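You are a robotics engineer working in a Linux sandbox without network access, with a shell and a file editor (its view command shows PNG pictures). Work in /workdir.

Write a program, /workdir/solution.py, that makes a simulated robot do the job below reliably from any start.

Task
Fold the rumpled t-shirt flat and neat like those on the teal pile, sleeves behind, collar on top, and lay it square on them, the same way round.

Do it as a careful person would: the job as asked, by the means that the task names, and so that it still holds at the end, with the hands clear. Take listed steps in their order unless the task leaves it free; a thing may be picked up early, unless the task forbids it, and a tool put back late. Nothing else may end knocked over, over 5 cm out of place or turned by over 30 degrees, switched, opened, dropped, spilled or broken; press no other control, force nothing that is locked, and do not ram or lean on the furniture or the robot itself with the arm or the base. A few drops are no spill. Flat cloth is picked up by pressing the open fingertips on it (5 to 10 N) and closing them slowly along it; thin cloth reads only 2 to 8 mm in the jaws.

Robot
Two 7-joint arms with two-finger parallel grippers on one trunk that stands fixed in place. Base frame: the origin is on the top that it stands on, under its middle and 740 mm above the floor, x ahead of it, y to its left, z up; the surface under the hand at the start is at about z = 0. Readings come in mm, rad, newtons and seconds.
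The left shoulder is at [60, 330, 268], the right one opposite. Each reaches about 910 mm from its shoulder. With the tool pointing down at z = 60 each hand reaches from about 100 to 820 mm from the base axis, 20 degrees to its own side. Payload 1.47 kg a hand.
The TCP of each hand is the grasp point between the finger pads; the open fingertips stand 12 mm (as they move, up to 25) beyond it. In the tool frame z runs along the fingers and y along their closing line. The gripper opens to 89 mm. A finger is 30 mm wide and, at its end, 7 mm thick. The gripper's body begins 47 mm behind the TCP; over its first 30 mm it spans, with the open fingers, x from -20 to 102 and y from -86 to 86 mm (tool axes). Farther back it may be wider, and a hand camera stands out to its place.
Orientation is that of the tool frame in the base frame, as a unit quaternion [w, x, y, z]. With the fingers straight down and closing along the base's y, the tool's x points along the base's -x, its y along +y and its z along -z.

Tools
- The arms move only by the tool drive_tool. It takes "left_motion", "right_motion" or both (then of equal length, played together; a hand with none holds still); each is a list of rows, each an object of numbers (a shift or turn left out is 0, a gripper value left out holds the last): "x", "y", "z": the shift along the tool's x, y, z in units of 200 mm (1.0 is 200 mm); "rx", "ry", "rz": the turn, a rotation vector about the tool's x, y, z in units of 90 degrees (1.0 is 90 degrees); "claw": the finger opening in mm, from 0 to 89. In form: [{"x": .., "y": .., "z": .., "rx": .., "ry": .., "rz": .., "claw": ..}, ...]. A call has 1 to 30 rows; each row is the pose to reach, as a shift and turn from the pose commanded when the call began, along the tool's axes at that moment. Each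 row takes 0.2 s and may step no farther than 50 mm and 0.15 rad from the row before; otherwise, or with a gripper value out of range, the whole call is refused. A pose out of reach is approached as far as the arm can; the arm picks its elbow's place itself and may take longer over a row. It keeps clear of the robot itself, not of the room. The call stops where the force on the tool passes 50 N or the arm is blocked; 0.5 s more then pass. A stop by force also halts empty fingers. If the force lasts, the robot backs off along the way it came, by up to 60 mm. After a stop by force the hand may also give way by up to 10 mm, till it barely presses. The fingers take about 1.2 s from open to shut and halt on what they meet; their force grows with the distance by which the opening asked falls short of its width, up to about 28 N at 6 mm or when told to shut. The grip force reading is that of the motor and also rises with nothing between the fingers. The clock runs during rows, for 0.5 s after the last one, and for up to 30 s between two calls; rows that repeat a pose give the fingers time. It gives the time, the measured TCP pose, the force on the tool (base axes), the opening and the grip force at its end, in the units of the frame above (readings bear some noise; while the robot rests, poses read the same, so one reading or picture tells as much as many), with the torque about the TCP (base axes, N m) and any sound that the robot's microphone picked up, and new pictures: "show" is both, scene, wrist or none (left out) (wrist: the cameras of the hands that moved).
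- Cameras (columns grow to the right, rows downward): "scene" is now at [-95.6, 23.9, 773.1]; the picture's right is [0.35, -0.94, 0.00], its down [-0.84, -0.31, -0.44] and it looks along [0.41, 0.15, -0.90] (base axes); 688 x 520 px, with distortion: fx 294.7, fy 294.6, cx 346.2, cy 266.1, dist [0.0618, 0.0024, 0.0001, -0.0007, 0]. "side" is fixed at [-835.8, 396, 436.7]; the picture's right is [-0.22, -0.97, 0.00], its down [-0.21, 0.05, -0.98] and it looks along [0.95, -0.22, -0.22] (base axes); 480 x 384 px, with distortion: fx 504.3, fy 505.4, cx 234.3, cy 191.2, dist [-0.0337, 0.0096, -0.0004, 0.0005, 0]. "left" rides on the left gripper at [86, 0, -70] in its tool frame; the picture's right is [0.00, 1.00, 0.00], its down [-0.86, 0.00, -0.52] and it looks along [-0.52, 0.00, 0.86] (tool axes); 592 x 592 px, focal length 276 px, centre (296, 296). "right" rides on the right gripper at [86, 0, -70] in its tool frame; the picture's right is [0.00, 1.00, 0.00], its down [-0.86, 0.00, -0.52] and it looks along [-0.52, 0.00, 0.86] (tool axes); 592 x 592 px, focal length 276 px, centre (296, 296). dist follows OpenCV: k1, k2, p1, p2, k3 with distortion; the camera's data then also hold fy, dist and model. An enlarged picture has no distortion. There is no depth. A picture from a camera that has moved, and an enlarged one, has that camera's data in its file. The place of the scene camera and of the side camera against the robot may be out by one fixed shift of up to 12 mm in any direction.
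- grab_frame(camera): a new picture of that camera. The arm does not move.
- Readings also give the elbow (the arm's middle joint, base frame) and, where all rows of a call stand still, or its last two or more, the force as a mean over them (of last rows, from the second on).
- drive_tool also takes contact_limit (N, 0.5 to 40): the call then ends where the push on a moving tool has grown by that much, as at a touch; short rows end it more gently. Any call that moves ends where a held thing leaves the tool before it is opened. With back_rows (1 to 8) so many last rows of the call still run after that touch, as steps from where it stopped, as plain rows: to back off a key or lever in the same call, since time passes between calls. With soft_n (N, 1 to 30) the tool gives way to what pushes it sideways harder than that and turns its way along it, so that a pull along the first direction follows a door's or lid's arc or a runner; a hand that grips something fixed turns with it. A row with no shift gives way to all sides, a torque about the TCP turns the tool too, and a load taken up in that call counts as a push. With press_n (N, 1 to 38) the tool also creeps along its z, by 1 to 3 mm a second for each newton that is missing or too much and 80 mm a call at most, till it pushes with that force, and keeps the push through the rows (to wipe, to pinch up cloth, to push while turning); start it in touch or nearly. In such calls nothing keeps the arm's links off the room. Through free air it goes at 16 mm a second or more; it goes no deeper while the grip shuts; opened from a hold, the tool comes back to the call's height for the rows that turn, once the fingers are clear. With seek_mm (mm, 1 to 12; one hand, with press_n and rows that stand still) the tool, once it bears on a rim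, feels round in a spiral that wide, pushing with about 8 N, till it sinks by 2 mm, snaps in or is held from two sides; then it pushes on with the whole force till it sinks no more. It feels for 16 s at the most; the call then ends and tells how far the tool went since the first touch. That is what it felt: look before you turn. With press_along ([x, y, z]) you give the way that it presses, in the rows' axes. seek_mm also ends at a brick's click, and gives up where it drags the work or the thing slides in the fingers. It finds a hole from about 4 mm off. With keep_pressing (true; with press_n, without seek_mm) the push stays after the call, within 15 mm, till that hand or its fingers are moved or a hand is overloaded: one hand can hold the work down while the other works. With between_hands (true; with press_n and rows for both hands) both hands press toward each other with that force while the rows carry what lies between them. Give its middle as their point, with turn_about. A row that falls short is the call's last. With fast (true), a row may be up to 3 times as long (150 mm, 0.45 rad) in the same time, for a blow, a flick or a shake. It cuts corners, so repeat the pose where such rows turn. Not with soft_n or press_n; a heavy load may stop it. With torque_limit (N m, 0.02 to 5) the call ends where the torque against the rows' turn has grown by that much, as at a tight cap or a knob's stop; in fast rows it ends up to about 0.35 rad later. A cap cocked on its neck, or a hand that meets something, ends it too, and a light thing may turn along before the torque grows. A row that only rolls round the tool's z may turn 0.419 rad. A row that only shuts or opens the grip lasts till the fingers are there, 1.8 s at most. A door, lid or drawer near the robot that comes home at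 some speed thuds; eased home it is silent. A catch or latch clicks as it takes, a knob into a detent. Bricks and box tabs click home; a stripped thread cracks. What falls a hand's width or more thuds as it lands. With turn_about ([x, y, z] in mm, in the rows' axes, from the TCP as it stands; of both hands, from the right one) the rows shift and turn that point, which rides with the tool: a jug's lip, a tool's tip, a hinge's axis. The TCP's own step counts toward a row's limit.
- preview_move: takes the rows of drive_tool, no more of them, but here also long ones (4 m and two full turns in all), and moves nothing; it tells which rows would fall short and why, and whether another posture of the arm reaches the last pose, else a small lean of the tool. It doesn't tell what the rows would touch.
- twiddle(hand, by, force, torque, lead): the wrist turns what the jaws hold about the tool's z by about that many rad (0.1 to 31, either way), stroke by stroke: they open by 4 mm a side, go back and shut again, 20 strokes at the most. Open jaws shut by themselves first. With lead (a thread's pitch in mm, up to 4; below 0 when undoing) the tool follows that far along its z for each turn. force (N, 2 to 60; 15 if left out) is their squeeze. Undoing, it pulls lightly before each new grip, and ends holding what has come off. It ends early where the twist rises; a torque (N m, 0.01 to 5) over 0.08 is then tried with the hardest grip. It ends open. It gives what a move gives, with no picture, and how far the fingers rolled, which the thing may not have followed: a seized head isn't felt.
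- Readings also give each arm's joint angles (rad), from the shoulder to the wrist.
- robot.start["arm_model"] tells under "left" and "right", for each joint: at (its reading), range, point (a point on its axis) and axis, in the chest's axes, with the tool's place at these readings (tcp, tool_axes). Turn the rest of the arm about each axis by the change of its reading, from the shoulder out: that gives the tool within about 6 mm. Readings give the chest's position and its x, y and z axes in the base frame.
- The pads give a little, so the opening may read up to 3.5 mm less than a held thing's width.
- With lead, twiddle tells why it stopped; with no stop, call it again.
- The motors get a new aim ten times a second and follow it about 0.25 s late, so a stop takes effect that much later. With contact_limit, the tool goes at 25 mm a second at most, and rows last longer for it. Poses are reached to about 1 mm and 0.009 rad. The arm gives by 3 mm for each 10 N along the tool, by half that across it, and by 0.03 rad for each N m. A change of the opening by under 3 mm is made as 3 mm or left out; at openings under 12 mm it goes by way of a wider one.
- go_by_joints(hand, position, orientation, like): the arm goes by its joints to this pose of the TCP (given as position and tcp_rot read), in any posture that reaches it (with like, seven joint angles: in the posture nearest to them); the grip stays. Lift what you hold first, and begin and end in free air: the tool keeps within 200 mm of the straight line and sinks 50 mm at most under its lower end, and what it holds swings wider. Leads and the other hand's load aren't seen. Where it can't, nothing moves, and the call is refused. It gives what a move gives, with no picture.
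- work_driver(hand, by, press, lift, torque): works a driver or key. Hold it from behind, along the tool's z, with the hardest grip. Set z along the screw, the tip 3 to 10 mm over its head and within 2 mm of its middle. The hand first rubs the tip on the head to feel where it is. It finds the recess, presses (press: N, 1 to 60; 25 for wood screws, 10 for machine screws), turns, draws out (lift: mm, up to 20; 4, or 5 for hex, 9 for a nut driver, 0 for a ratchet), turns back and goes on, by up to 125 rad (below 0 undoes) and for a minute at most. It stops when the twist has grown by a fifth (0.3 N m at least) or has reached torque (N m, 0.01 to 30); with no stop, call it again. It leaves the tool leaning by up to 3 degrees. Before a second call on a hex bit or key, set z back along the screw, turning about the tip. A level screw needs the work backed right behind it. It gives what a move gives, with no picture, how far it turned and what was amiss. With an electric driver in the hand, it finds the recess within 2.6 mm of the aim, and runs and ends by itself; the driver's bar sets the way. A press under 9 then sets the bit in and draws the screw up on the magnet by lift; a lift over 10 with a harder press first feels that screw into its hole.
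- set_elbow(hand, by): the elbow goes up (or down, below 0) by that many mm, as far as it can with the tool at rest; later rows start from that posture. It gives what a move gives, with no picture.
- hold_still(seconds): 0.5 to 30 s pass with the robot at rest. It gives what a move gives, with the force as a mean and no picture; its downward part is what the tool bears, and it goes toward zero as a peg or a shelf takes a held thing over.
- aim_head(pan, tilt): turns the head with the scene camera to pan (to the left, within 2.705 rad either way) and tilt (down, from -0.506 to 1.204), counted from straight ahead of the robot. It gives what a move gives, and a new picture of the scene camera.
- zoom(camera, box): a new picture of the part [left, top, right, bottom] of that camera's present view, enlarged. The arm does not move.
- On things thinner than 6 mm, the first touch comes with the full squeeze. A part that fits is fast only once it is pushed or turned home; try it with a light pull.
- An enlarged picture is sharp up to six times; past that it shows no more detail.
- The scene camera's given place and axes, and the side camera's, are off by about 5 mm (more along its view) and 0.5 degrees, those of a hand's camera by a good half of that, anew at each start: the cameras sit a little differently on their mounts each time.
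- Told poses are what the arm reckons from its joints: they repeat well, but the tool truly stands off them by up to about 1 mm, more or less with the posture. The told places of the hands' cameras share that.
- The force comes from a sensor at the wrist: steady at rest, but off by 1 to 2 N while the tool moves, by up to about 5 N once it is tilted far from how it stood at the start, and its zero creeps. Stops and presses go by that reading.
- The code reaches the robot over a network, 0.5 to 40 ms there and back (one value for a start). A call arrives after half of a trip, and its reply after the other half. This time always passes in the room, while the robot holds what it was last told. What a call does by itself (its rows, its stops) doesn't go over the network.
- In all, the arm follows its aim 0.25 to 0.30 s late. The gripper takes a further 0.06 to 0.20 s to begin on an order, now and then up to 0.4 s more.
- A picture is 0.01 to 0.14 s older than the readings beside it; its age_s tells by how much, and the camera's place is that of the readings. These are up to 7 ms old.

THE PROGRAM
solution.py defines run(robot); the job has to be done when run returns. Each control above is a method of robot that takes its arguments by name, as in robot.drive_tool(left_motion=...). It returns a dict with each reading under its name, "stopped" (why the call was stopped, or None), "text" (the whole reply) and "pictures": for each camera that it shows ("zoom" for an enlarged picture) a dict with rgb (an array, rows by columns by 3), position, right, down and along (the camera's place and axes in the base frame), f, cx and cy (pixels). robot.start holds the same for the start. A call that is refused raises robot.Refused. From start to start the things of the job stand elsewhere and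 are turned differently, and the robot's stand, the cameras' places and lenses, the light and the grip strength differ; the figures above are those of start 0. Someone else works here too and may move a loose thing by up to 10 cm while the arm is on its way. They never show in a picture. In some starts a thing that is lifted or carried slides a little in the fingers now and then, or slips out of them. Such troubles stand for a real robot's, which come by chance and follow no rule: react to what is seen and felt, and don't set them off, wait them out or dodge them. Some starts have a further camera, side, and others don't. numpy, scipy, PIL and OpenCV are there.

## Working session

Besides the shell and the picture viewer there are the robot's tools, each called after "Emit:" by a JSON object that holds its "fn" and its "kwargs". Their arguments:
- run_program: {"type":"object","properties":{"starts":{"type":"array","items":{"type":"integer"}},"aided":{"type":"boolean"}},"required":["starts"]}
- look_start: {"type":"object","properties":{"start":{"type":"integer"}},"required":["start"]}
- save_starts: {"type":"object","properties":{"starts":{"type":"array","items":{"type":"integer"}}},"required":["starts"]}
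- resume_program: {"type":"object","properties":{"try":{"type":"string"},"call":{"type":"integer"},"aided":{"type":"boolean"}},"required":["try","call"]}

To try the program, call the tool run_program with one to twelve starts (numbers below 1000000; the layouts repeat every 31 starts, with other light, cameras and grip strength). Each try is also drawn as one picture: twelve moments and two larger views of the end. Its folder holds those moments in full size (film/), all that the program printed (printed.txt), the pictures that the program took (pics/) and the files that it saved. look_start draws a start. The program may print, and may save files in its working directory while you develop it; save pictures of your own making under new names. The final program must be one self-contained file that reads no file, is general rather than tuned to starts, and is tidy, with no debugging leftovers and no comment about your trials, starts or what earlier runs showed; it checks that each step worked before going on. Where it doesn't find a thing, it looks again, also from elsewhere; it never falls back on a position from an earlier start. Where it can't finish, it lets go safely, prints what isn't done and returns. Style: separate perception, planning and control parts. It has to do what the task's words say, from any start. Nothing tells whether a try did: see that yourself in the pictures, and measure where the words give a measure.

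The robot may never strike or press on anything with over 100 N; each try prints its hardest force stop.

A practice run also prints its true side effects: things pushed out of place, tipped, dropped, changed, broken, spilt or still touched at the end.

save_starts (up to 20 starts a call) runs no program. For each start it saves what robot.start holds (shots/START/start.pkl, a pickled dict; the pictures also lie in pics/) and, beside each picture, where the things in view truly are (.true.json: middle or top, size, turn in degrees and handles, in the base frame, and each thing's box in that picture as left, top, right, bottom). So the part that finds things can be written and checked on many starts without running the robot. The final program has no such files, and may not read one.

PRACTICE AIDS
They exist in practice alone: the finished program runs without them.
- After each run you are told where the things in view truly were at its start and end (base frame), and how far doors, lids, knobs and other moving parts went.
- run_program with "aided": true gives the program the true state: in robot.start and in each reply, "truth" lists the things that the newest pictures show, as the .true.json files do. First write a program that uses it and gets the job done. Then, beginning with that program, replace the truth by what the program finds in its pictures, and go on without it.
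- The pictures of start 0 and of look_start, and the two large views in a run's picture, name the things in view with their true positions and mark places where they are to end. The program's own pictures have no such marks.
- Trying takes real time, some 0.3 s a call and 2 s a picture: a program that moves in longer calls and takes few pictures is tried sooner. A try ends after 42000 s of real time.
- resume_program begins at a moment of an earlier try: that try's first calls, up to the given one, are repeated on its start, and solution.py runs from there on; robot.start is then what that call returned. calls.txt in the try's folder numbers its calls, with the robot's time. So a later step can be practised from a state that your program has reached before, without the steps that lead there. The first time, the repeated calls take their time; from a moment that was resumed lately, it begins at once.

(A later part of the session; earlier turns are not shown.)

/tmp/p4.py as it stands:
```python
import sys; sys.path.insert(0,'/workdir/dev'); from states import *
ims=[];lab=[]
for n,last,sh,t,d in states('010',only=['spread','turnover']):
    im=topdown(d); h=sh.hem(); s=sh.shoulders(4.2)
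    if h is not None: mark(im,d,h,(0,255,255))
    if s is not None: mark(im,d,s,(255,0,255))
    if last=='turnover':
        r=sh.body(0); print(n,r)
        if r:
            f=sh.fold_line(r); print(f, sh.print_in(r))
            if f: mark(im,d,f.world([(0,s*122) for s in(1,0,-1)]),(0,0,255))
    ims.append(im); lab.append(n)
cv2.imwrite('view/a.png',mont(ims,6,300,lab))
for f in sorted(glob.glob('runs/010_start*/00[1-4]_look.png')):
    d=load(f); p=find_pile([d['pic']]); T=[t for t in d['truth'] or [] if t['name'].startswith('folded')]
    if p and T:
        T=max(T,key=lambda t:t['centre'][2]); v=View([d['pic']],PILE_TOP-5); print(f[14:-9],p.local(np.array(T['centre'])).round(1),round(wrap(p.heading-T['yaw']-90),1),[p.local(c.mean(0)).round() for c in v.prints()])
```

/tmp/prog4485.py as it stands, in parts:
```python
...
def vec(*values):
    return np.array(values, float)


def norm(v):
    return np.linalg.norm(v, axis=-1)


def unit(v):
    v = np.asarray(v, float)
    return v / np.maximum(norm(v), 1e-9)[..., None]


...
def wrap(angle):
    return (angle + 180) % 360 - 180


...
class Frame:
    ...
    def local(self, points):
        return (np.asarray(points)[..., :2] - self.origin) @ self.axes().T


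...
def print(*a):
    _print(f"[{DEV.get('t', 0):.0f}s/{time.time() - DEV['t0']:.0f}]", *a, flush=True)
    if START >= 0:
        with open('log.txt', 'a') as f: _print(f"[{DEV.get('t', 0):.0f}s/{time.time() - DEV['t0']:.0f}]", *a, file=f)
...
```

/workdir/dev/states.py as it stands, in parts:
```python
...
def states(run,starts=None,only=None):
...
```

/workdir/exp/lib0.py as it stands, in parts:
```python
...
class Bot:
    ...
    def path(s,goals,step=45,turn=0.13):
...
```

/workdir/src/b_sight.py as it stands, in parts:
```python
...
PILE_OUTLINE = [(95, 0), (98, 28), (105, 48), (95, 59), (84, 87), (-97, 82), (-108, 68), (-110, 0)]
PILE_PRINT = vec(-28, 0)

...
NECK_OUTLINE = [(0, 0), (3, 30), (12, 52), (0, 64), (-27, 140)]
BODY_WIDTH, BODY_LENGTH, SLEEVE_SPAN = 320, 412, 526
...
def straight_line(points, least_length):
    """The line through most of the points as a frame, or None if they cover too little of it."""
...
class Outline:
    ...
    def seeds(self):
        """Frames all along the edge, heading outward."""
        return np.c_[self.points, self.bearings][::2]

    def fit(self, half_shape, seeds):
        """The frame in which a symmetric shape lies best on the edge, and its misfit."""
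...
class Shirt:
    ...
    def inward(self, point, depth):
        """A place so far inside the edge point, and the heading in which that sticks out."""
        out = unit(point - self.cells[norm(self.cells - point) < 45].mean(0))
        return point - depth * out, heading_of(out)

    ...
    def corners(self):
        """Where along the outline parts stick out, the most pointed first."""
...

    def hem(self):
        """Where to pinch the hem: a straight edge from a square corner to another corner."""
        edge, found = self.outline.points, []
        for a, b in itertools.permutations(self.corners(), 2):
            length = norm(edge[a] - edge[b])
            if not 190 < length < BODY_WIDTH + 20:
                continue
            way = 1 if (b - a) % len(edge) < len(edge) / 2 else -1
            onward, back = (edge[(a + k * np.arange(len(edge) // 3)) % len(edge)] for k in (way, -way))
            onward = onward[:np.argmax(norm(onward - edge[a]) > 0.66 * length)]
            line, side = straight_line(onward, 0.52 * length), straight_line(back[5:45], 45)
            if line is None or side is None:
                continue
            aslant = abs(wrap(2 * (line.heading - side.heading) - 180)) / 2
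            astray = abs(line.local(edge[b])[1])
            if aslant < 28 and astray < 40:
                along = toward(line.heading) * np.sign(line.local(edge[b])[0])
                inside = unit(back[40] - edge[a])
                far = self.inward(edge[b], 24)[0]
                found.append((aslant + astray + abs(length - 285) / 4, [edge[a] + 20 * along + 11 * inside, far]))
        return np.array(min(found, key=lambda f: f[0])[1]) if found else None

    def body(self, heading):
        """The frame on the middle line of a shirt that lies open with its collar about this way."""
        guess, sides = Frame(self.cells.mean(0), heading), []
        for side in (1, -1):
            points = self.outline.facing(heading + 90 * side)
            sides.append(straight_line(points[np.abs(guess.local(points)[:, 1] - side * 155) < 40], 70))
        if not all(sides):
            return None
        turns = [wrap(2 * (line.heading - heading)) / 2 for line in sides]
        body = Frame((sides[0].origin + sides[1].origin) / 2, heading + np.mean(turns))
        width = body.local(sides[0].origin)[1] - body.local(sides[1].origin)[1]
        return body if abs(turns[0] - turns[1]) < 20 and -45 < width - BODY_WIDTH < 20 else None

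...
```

View /workdir/view/a.png

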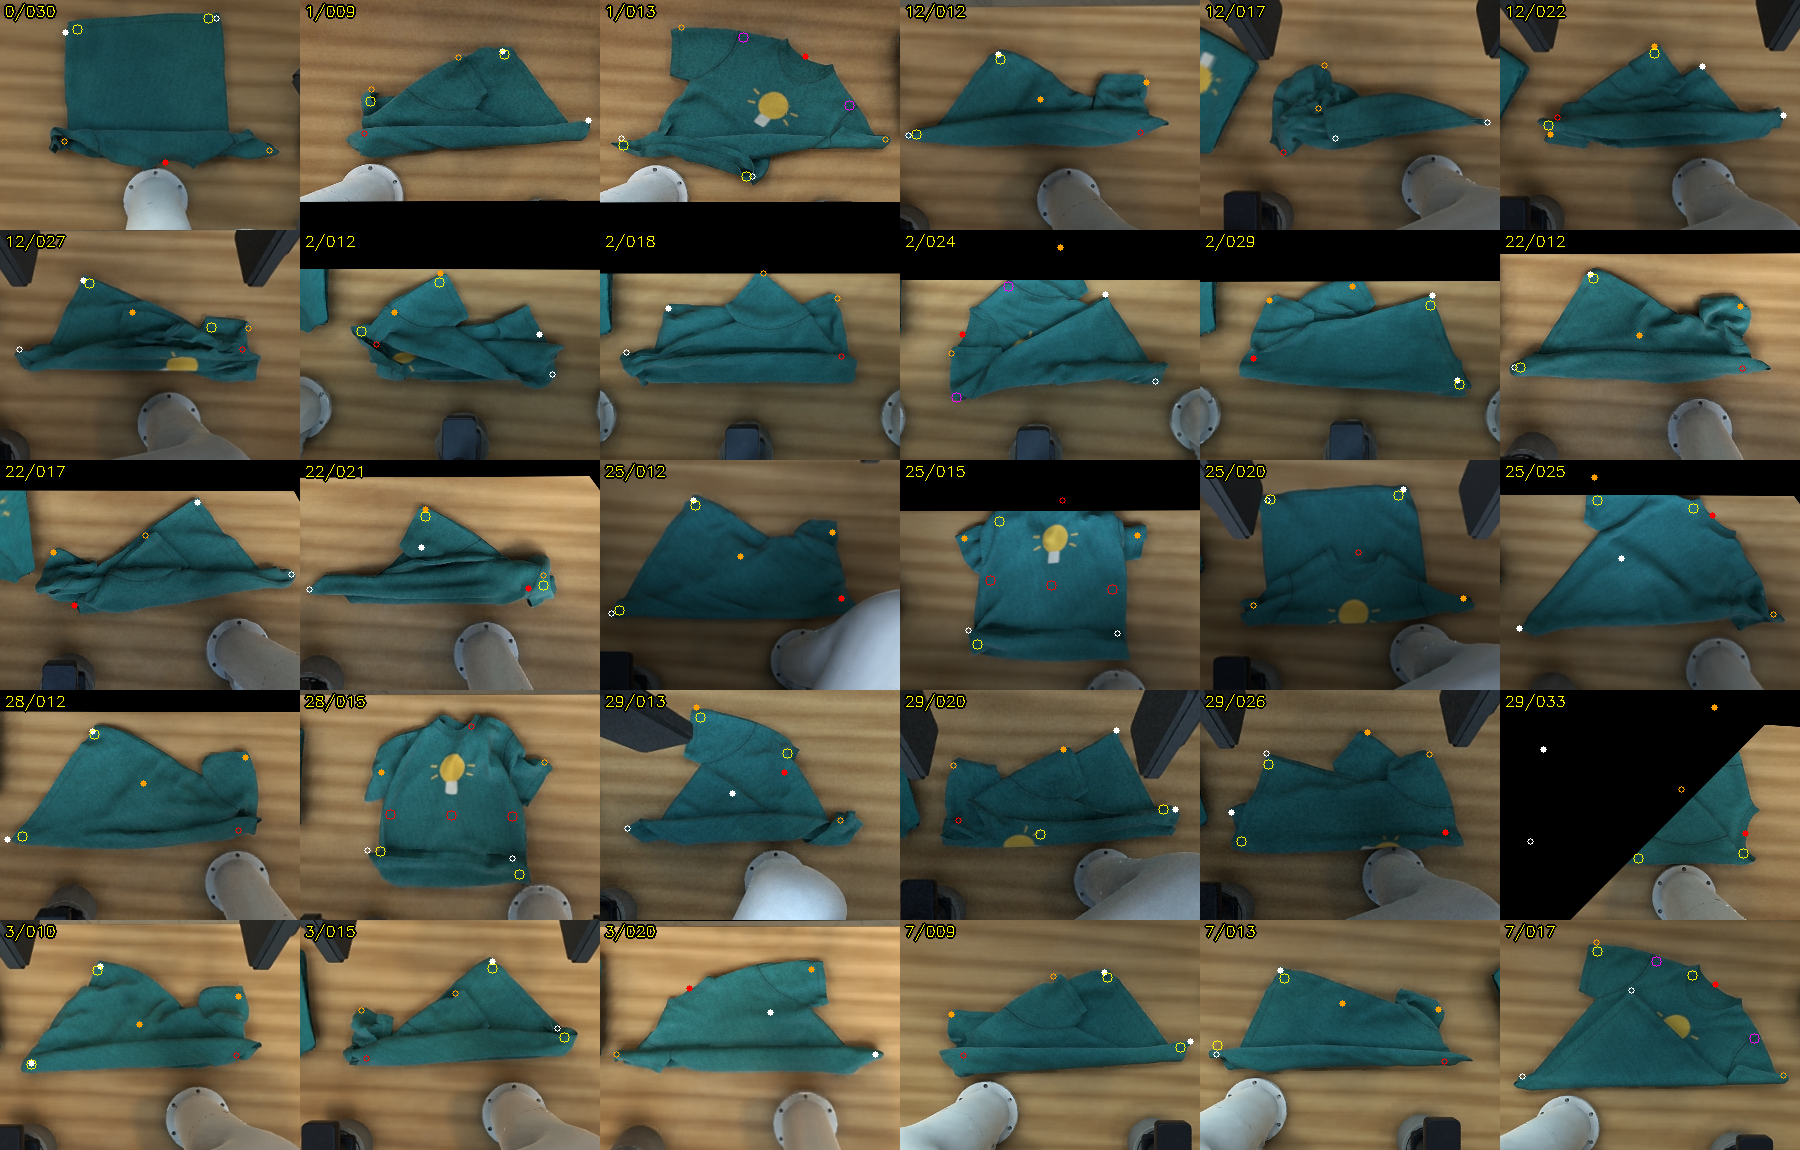

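```bash
cd /workdir; cat > /tmp/p6.py <<'E'
import sys; sys.path.insert(0,'/workdir/dev'); from states import *
for n,last,self,t,d in states('010',only=['spread']):
    C=np.array(t['own_corners'])[:2,:2]; edge=self.outline.points; print(n,'true len',norm(C[0]-C[1]).round(), 'neckfit', self.outline.fit(NECK_OUTLINE, self.outline.seeds())[1].round(1))
    for a, b in itertools.permutations(self.corners(), 2):
        length = norm(edge[a] - edge[b])
        if not 170 < length < BODY_WIDTH + 40: continue
        true=min(norm(C-edge[[a,b]]).max(),norm(C[::-1]-edge[[a,b]]).max())<40
        way = 1 if (b - a) % len(edge) < len(edge) / 2 else -1
        onward, back = (edge[(a + k * np.arange(len(edge) // 2)) % len(edge)] for k in (way, -way))
        run=onward[:(way*(b-a))%len(edge)]
        onward = onward[:np.argmax(norm(onward - edge[a]) > 0.66 * length)]
        line, side = straight_line(onward, 0.45 * length), straight_line(back[5:45], 45)
        if line is None or side is None:
            if true: print('    TRUE no line',length.round(),line is None,side is None)
            continue
        aslant = abs(wrap(2 * (line.heading - side.heading) - 180)) / 2
        L=line.local(run); L[:,1]*=np.sign(line.local(self.cells.mean(0))[1])
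        longside=straight_line(back[5:90],130) is not None
        if true or aslant<30 and abs(L[-1,1])<60: print('   ','TRUE ' if true else 'false',f'len {length:.0f} aslant {aslant:.0f} astray {L[-1,1]:.0f} in {L[8:,1].max():.0f} out {L[:,1].min():.0f} path {norm(np.diff(run,axis=0)).sum()/length:.2f} longside {longside}')
E
python /tmp/p6.py
```

```text
0/030 true len 303.0 neckfit 6.4
    false len 303 aslant 1 astray 2 in 2 out -95 path 1.18 longside True
    false len 263 aslant 17 astray 14 in 14 out -35 path 1.11 longside True
    TRUE  len 299 aslant 4 astray 6 in 6 out -2 path 1.00 longside True
    false len 240 aslant 5 astray -36 in 2 out -36 path 1.16 longside True
    false len 263 aslant 6 astray -22 in 7 out -26 path 1.11 longside True
    TRUE  len 299 aslant 8 astray 6 in 6 out -2 path 1.00 longside True
    false len 315 aslant 12 astray -0 in 63 out -93 path 1.71 longside False
    false len 213 aslant 4 astray -21 in 42 out -21 path 1.67 longside True
1/009 true len 221.0 neckfit 5.3
    TRUE  len 226 aslant 33 astray -1 in 2 out -31 path 1.07 longside True
    TRUE  len 226 aslant 24 astray -30 in 2 out -32 path 1.07 longside True
    false len 307 aslant 12 astray -18 in 15 out -18 path 1.09 longside True
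1/013 true len 274.0 neckfit 2.5
    TRUE no line 295.0 True False
    false len 328 aslant 4 astray 43 in 46 out -4 path 1.05 longside False
    false len 231 aslant 0 astray 15 in 16 out -2 path 1.01 longside False
    TRUE  len 295 aslant 9 astray -16 in 3 out -24 path 1.03 longside False
    false len 235 aslant 9 astray -23 in 3 out -23 path 1.02 longside False
12/012 true len 243.0 neckfit 4.5
    TRUE  len 260 aslant 30 astray 13 in 13 out -40 path 1.05 longside True
    TRUE  len 260 aslant 11 astray -39 in 5 out -39 path 1.05 longside True
    false len 210 aslant 14 astray -37 in 15 out -37 path 1.21 longside True
12/022 true len 189.0 neckfit 6.6
    false len 273 aslant 8 astray 35 in 42 out -61 path 1.16 longside True
    TRUE  len 180 aslant 62 astray 100 in 100 out -3 path 1.11 longside True
    false len 286 aslant 3 astray -6 in 10 out -7 path 1.04 longside False
    false len 344 aslant 7 astray -5 in 81 out -6 path 1.21 longside True
    TRUE  len 180 aslant 86 astray -61 in 1 out -61 path 1.11 longside False
12/027 true len 189.0 neckfit 7.1
    TRUE no line 209.0 True False
    TRUE  len 209 aslant 4 astray -52 in 2 out -52 path 1.09 longside True
    false len 347 aslant 6 astray -42 in 6 out -43 path 1.06 longside True
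    false len 265 aslant 6 astray -20 in 8 out -20 path 1.08 longside True
2/012 true len 85.0 neckfit 6.6
    false len 219 aslant 1 astray 11 in 13 out -3 path 1.03 longside False
    false len 219 aslant 1 astray 8 in 20 out -2 path 1.03 longside False
    false len 338 aslant 7 astray 12 in 12 out -17 path 1.02 longside False
2/018 true len 121.0 neckfit 7.4
    false len 179 aslant 5 astray 3 in 3 out -10 path 1.05 longside False
    false len 179 aslant 14 astray -1 in 3 out -9 path 1.05 longside True
    false len 173 aslant 15 astray -1 in 2 out -58 path 1.41 longside False
2/024 true len 201.0 neckfit 3.3
    false len 186 aslant 13 astray 38 in 39 out -2 path 1.05 longside True
    false len 181 aslant 13 astray -25 in 3 out -25 path 1.05 longside False
2/029 true len 177.0 neckfit 6.6
    TRUE  len 199 aslant 4 astray -11 in 1 out -12 path 1.02 longside True
    false len 173 aslant 12 astray 11 in 11 out -3 path 1.03 longside True
    TRUE  len 199 aslant 29 astray -12 in 2 out -12 path 1.02 longside True
    false len 185 aslant 19 astray 19 in 31 out -2 path 1.04 longside True
22/012 true len 240.0 neckfit 6.4
    TRUE  len 263 aslant 32 astray 1 in 3 out -27 path 1.04 longside True
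    TRUE  len 263 aslant 5 astray -29 in 2 out -30 path 1.04 longside True
    false len 224 aslant 4 astray -43 in 4 out -43 path 1.18 longside True
22/017 true len 237.0 neckfit 5.5
    TRUE no line 249.0 True False
    TRUE  len 249 aslant 10 astray -45 in 5 out -46 path 1.07 longside True
    false len 356 aslant 4 astray -4 in 3 out -75 path 1.24 longside True
    false len 330 aslant 4 astray 59 in 59 out -75 path 1.57 longside True
22/021 true len 240.0 neckfit 6.4
    false len 264 aslant 3 astray -27 in 9 out -27 path 1.05 longside False
    false len 303 aslant 6 astray 59 in 59 out -36 path 1.38 longside False
    false len 316 aslant 6 astray -1 in 4 out -37 path 1.11 longside False
25/012 true len 278.0 neckfit 7.5
    TRUE  len 298 aslant 35 astray 11 in 11 out -5 path 1.03 longside True
    false len 173 aslant 6 astray -13 in 3 out -13 path 1.02 longside True
    false len 173 aslant 4 astray -18 in 4 out -18 path 1.02 longside False
    TRUE  len 298 aslant 7 astray 4 in 9 out -4 path 1.03 longside True
25/020 true len 274.0 neckfit 7.9
    false len 218 aslant 2 astray 3 in 3 out -54 path 1.16 longside True
    false len 218 aslant 5 astray -53 in 2 out -53 path 1.16 longside True
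    TRUE  len 290 aslant 2 astray 9 in 9 out -3 path 1.01 longside True
    TRUE  len 290 aslant 13 astray 8 in 8 out -3 path 1.01 longside True
25/025 true len 248.0 neckfit 4.2
    false len 297 aslant 20 astray 23 in 24 out -5 path 1.05 longside True
    false len 204 aslant 9 astray 16 in 19 out -21 path 1.04 longside True
    false len 226 aslant 3 astray 6 in 8 out -0 path 1.00 longside True
    false len 276 aslant 20 astray 28 in 64 out -7 path 1.48 longside True
    false len 199 aslant 10 astray 17 in 52 out -22 path 1.55 longside True
28/012 true len 275.0 neckfit 7.1
    TRUE  len 286 aslant 32 astray -2 in 3 out -4 path 1.01 longside True
    TRUE  len 286 aslant 18 astray -2 in 3 out -4 path 1.01 longside True
    false len 234 aslant 14 astray -26 in 13 out -26 path 1.19 longside True
29/013 true len 221.0 neckfit 6.5
    false len 197 aslant 19 astray -12 in 5 out -55 path 1.30 longside True
    false len 227 aslant 3 astray 35 in 35 out -2 path 1.03 longside False
    false len 231 aslant 23 astray 37 in 83 out -2 path 1.43 longside True
29/020 true len 196.0 neckfit 6.8
    TRUE  len 203 aslant 1 astray -36 in 1 out -36 path 1.09 longside True
    false len 323 aslant 9 astray -53 in 14 out -53 path 1.12 longside True
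    TRUE  len 203 aslant 20 astray -3 in 2 out -36 path 1.09 longside True
    false len 293 aslant 25 astray 5 in 28 out -2 path 1.10 longside True
    false len 175 aslant 0 astray 18 in 18 out -4 path 1.05 longside False
    false len 188 aslant 5 astray 7 in 27 out -2 path 1.11 longside True
    false len 175 aslant 1 astray 14 in 14 out -4 path 1.05 longside False
29/026 true len 138.0 neckfit 7.9
    false len 201 aslant 10 astray 20 in 20 out -4 path 1.02 longside False
    false len 203 aslant 5 astray 1 in 3 out -34 path 1.13 longside True
    false len 201 aslant 7 astray 9 in 13 out -2 path 1.02 longside False
29/033 true len 187.0 neckfit 6.9
    false len 217 aslant 30 astray 25 in 37 out -7 path 1.10 longside True
    false len 256 aslant 9 astray -0 in 2 out -3 path 1.02 longside True
    false len 217 aslant 2 astray 27 in 27 out -20 path 1.10 longside True
3/010 true len 238.0 neckfit 6.4
    TRUE  len 269 aslant 41 astray 3 in 15 out -2 path 1.03 longside True
    TRUE  len 269 aslant 23 astray 10 in 11 out -3 path 1.03 longside True
    false len 219 aslant 25 astray -3 in 44 out -3 path 1.20 longside True
3/015 true len 185.0 neckfit 7.7
    TRUE  len 229 aslant 37 astray 2 in 2 out -14 path 1.02 longside True
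    false len 351 aslant 6 astray -30 in 4 out -79 path 1.29 longside True
    TRUE  len 229 aslant 6 astray -13 in 1 out -14 path 1.02 longside True
3/020 true len 226.0 neckfit 4.4
    false len 318 aslant 0 astray 51 in 51 out -3 path 1.03 longside False
7/009 true len 221.0 neckfit 5.9
    TRUE  len 222 aslant 33 astray 6 in 6 out -36 path 1.07 longside True
    TRUE  len 222 aslant 25 astray -31 in 4 out -31 path 1.08 longside True
    false len 323 aslant 26 astray 7 in 31 out -12 path 1.07 longside True
7/013 true len 211.0 neckfit 6.5
    TRUE  len 221 aslant 3 astray 4 in 4 out -49 path 1.09 longside True
    TRUE  len 221 aslant 15 astray -46 in 3 out -46 path 1.09 longside True
    false len 246 aslant 12 astray -23 in 6 out -23 path 1.09 longside True
    false len 339 aslant 11 astray -14 in 4 out -31 path 1.09 longside True
    false len 226 aslant 15 astray 11 in 11 out -47 path 1.37 longside True
    false len 226 aslant 19 astray 6 in 6 out -51 path 1.37 longside True
7/017 true len 277.0 neckfit 1.8
    false len 291 aslant 27 astray 43 in 44 out -16 path 1.08 longside True
    false len 190 aslant 24 astray 5 in 9 out -18 path 1.06 longside True
    false len 222 aslant 5 astray 12 in 17 out -3 path 1.01 longside False
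    false len 320 aslant 3 astray 36 in 37 out -5 path 1.05 longside False
    false len 322 aslant 24 astray 42 in 91 out -3 path 1.34 longside True
```

```bash
cd /workdir; python - <<'E'
s=open('src/b_sight.py').read()
a=s.index('    def hem(self):'); b=s.index('    def body(self')
s=s[:a]+'''    def hem(self):
        """Where to pinch the hem: a straight edge that leaves a long one at a square corner."""
        edge, ends, found = self.outline.points, self.ends(), []
        for a, b in itertools.permutations(self.corners(), 2):
            length = norm(edge[a] - edge[b])
            if not 185 < length < BODY_WIDTH + 10:
                continue
            way = 1 if (b - a) % len(edge) < len(edge) / 2 else -1
            run = edge[(a + way * np.arange(way * (b - a) % len(edge))) % len(edge)]
            back = edge[(a - way * np.arange(5, 90)) % len(edge)]
            line = straight_line(run[norm(run - edge[a]) < 0.66 * length], 0.45 * length)
            side = straight_line(back, 120)
            if line is None or side is None:
                continue
            aslant = abs(wrap(2 * (line.heading - side.heading) - 180)) / 2
            dents = line.local(run[8:])[:, 1] * np.sign(line.local(side.origin)[1])
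            if aslant < 28 and -56 < dents.min() and dents.max() < 16:
                doubt = aslant + 2 * dents.max() - dents.min() / 3 + 30 * (norm(ends - edge[b]).min() > 35)
                square = edge[a] + 20 * unit(line.origin - edge[a]) + 11 * unit(side.origin - edge[a])
                found.append((doubt, [square, self.inward(edge[b], 24)[0]]))
        return np.array(min(found, key=lambda f: f[0])[1]) if found else None

'''+s[b:]
s=s.replace("PILE_PRINT = vec(-28, 0)","PILE_PRINT = vec(-26, 0)")
open('src/b_sight.py','w').write(s)
E
sed -i "s/shoulders(4.2)/shoulders(4.5)/; /^for f in sorted/,\$d" /tmp/p4.py; python /tmp/p4.py
```

```text
12/017 None
25/015 Frame(origin=array([ 239.06123662, -203.3812042 ]), heading=np.float64(-4.21667910147778))
Frame(origin=array([ 287.41611067, -205.50251022]), heading=np.float64(-4.21667910147778)) [146.37995945   2.87979664]
28/015 Frame(origin=array([ 228.00870005, -163.76051968]), heading=np.float64(-0.8528959536200915))
Frame(origin=array([ 257.8875947 , -161.40958303]), heading=np.float64(-0.8528959536200915)) [127.84058992   5.59086455]
```

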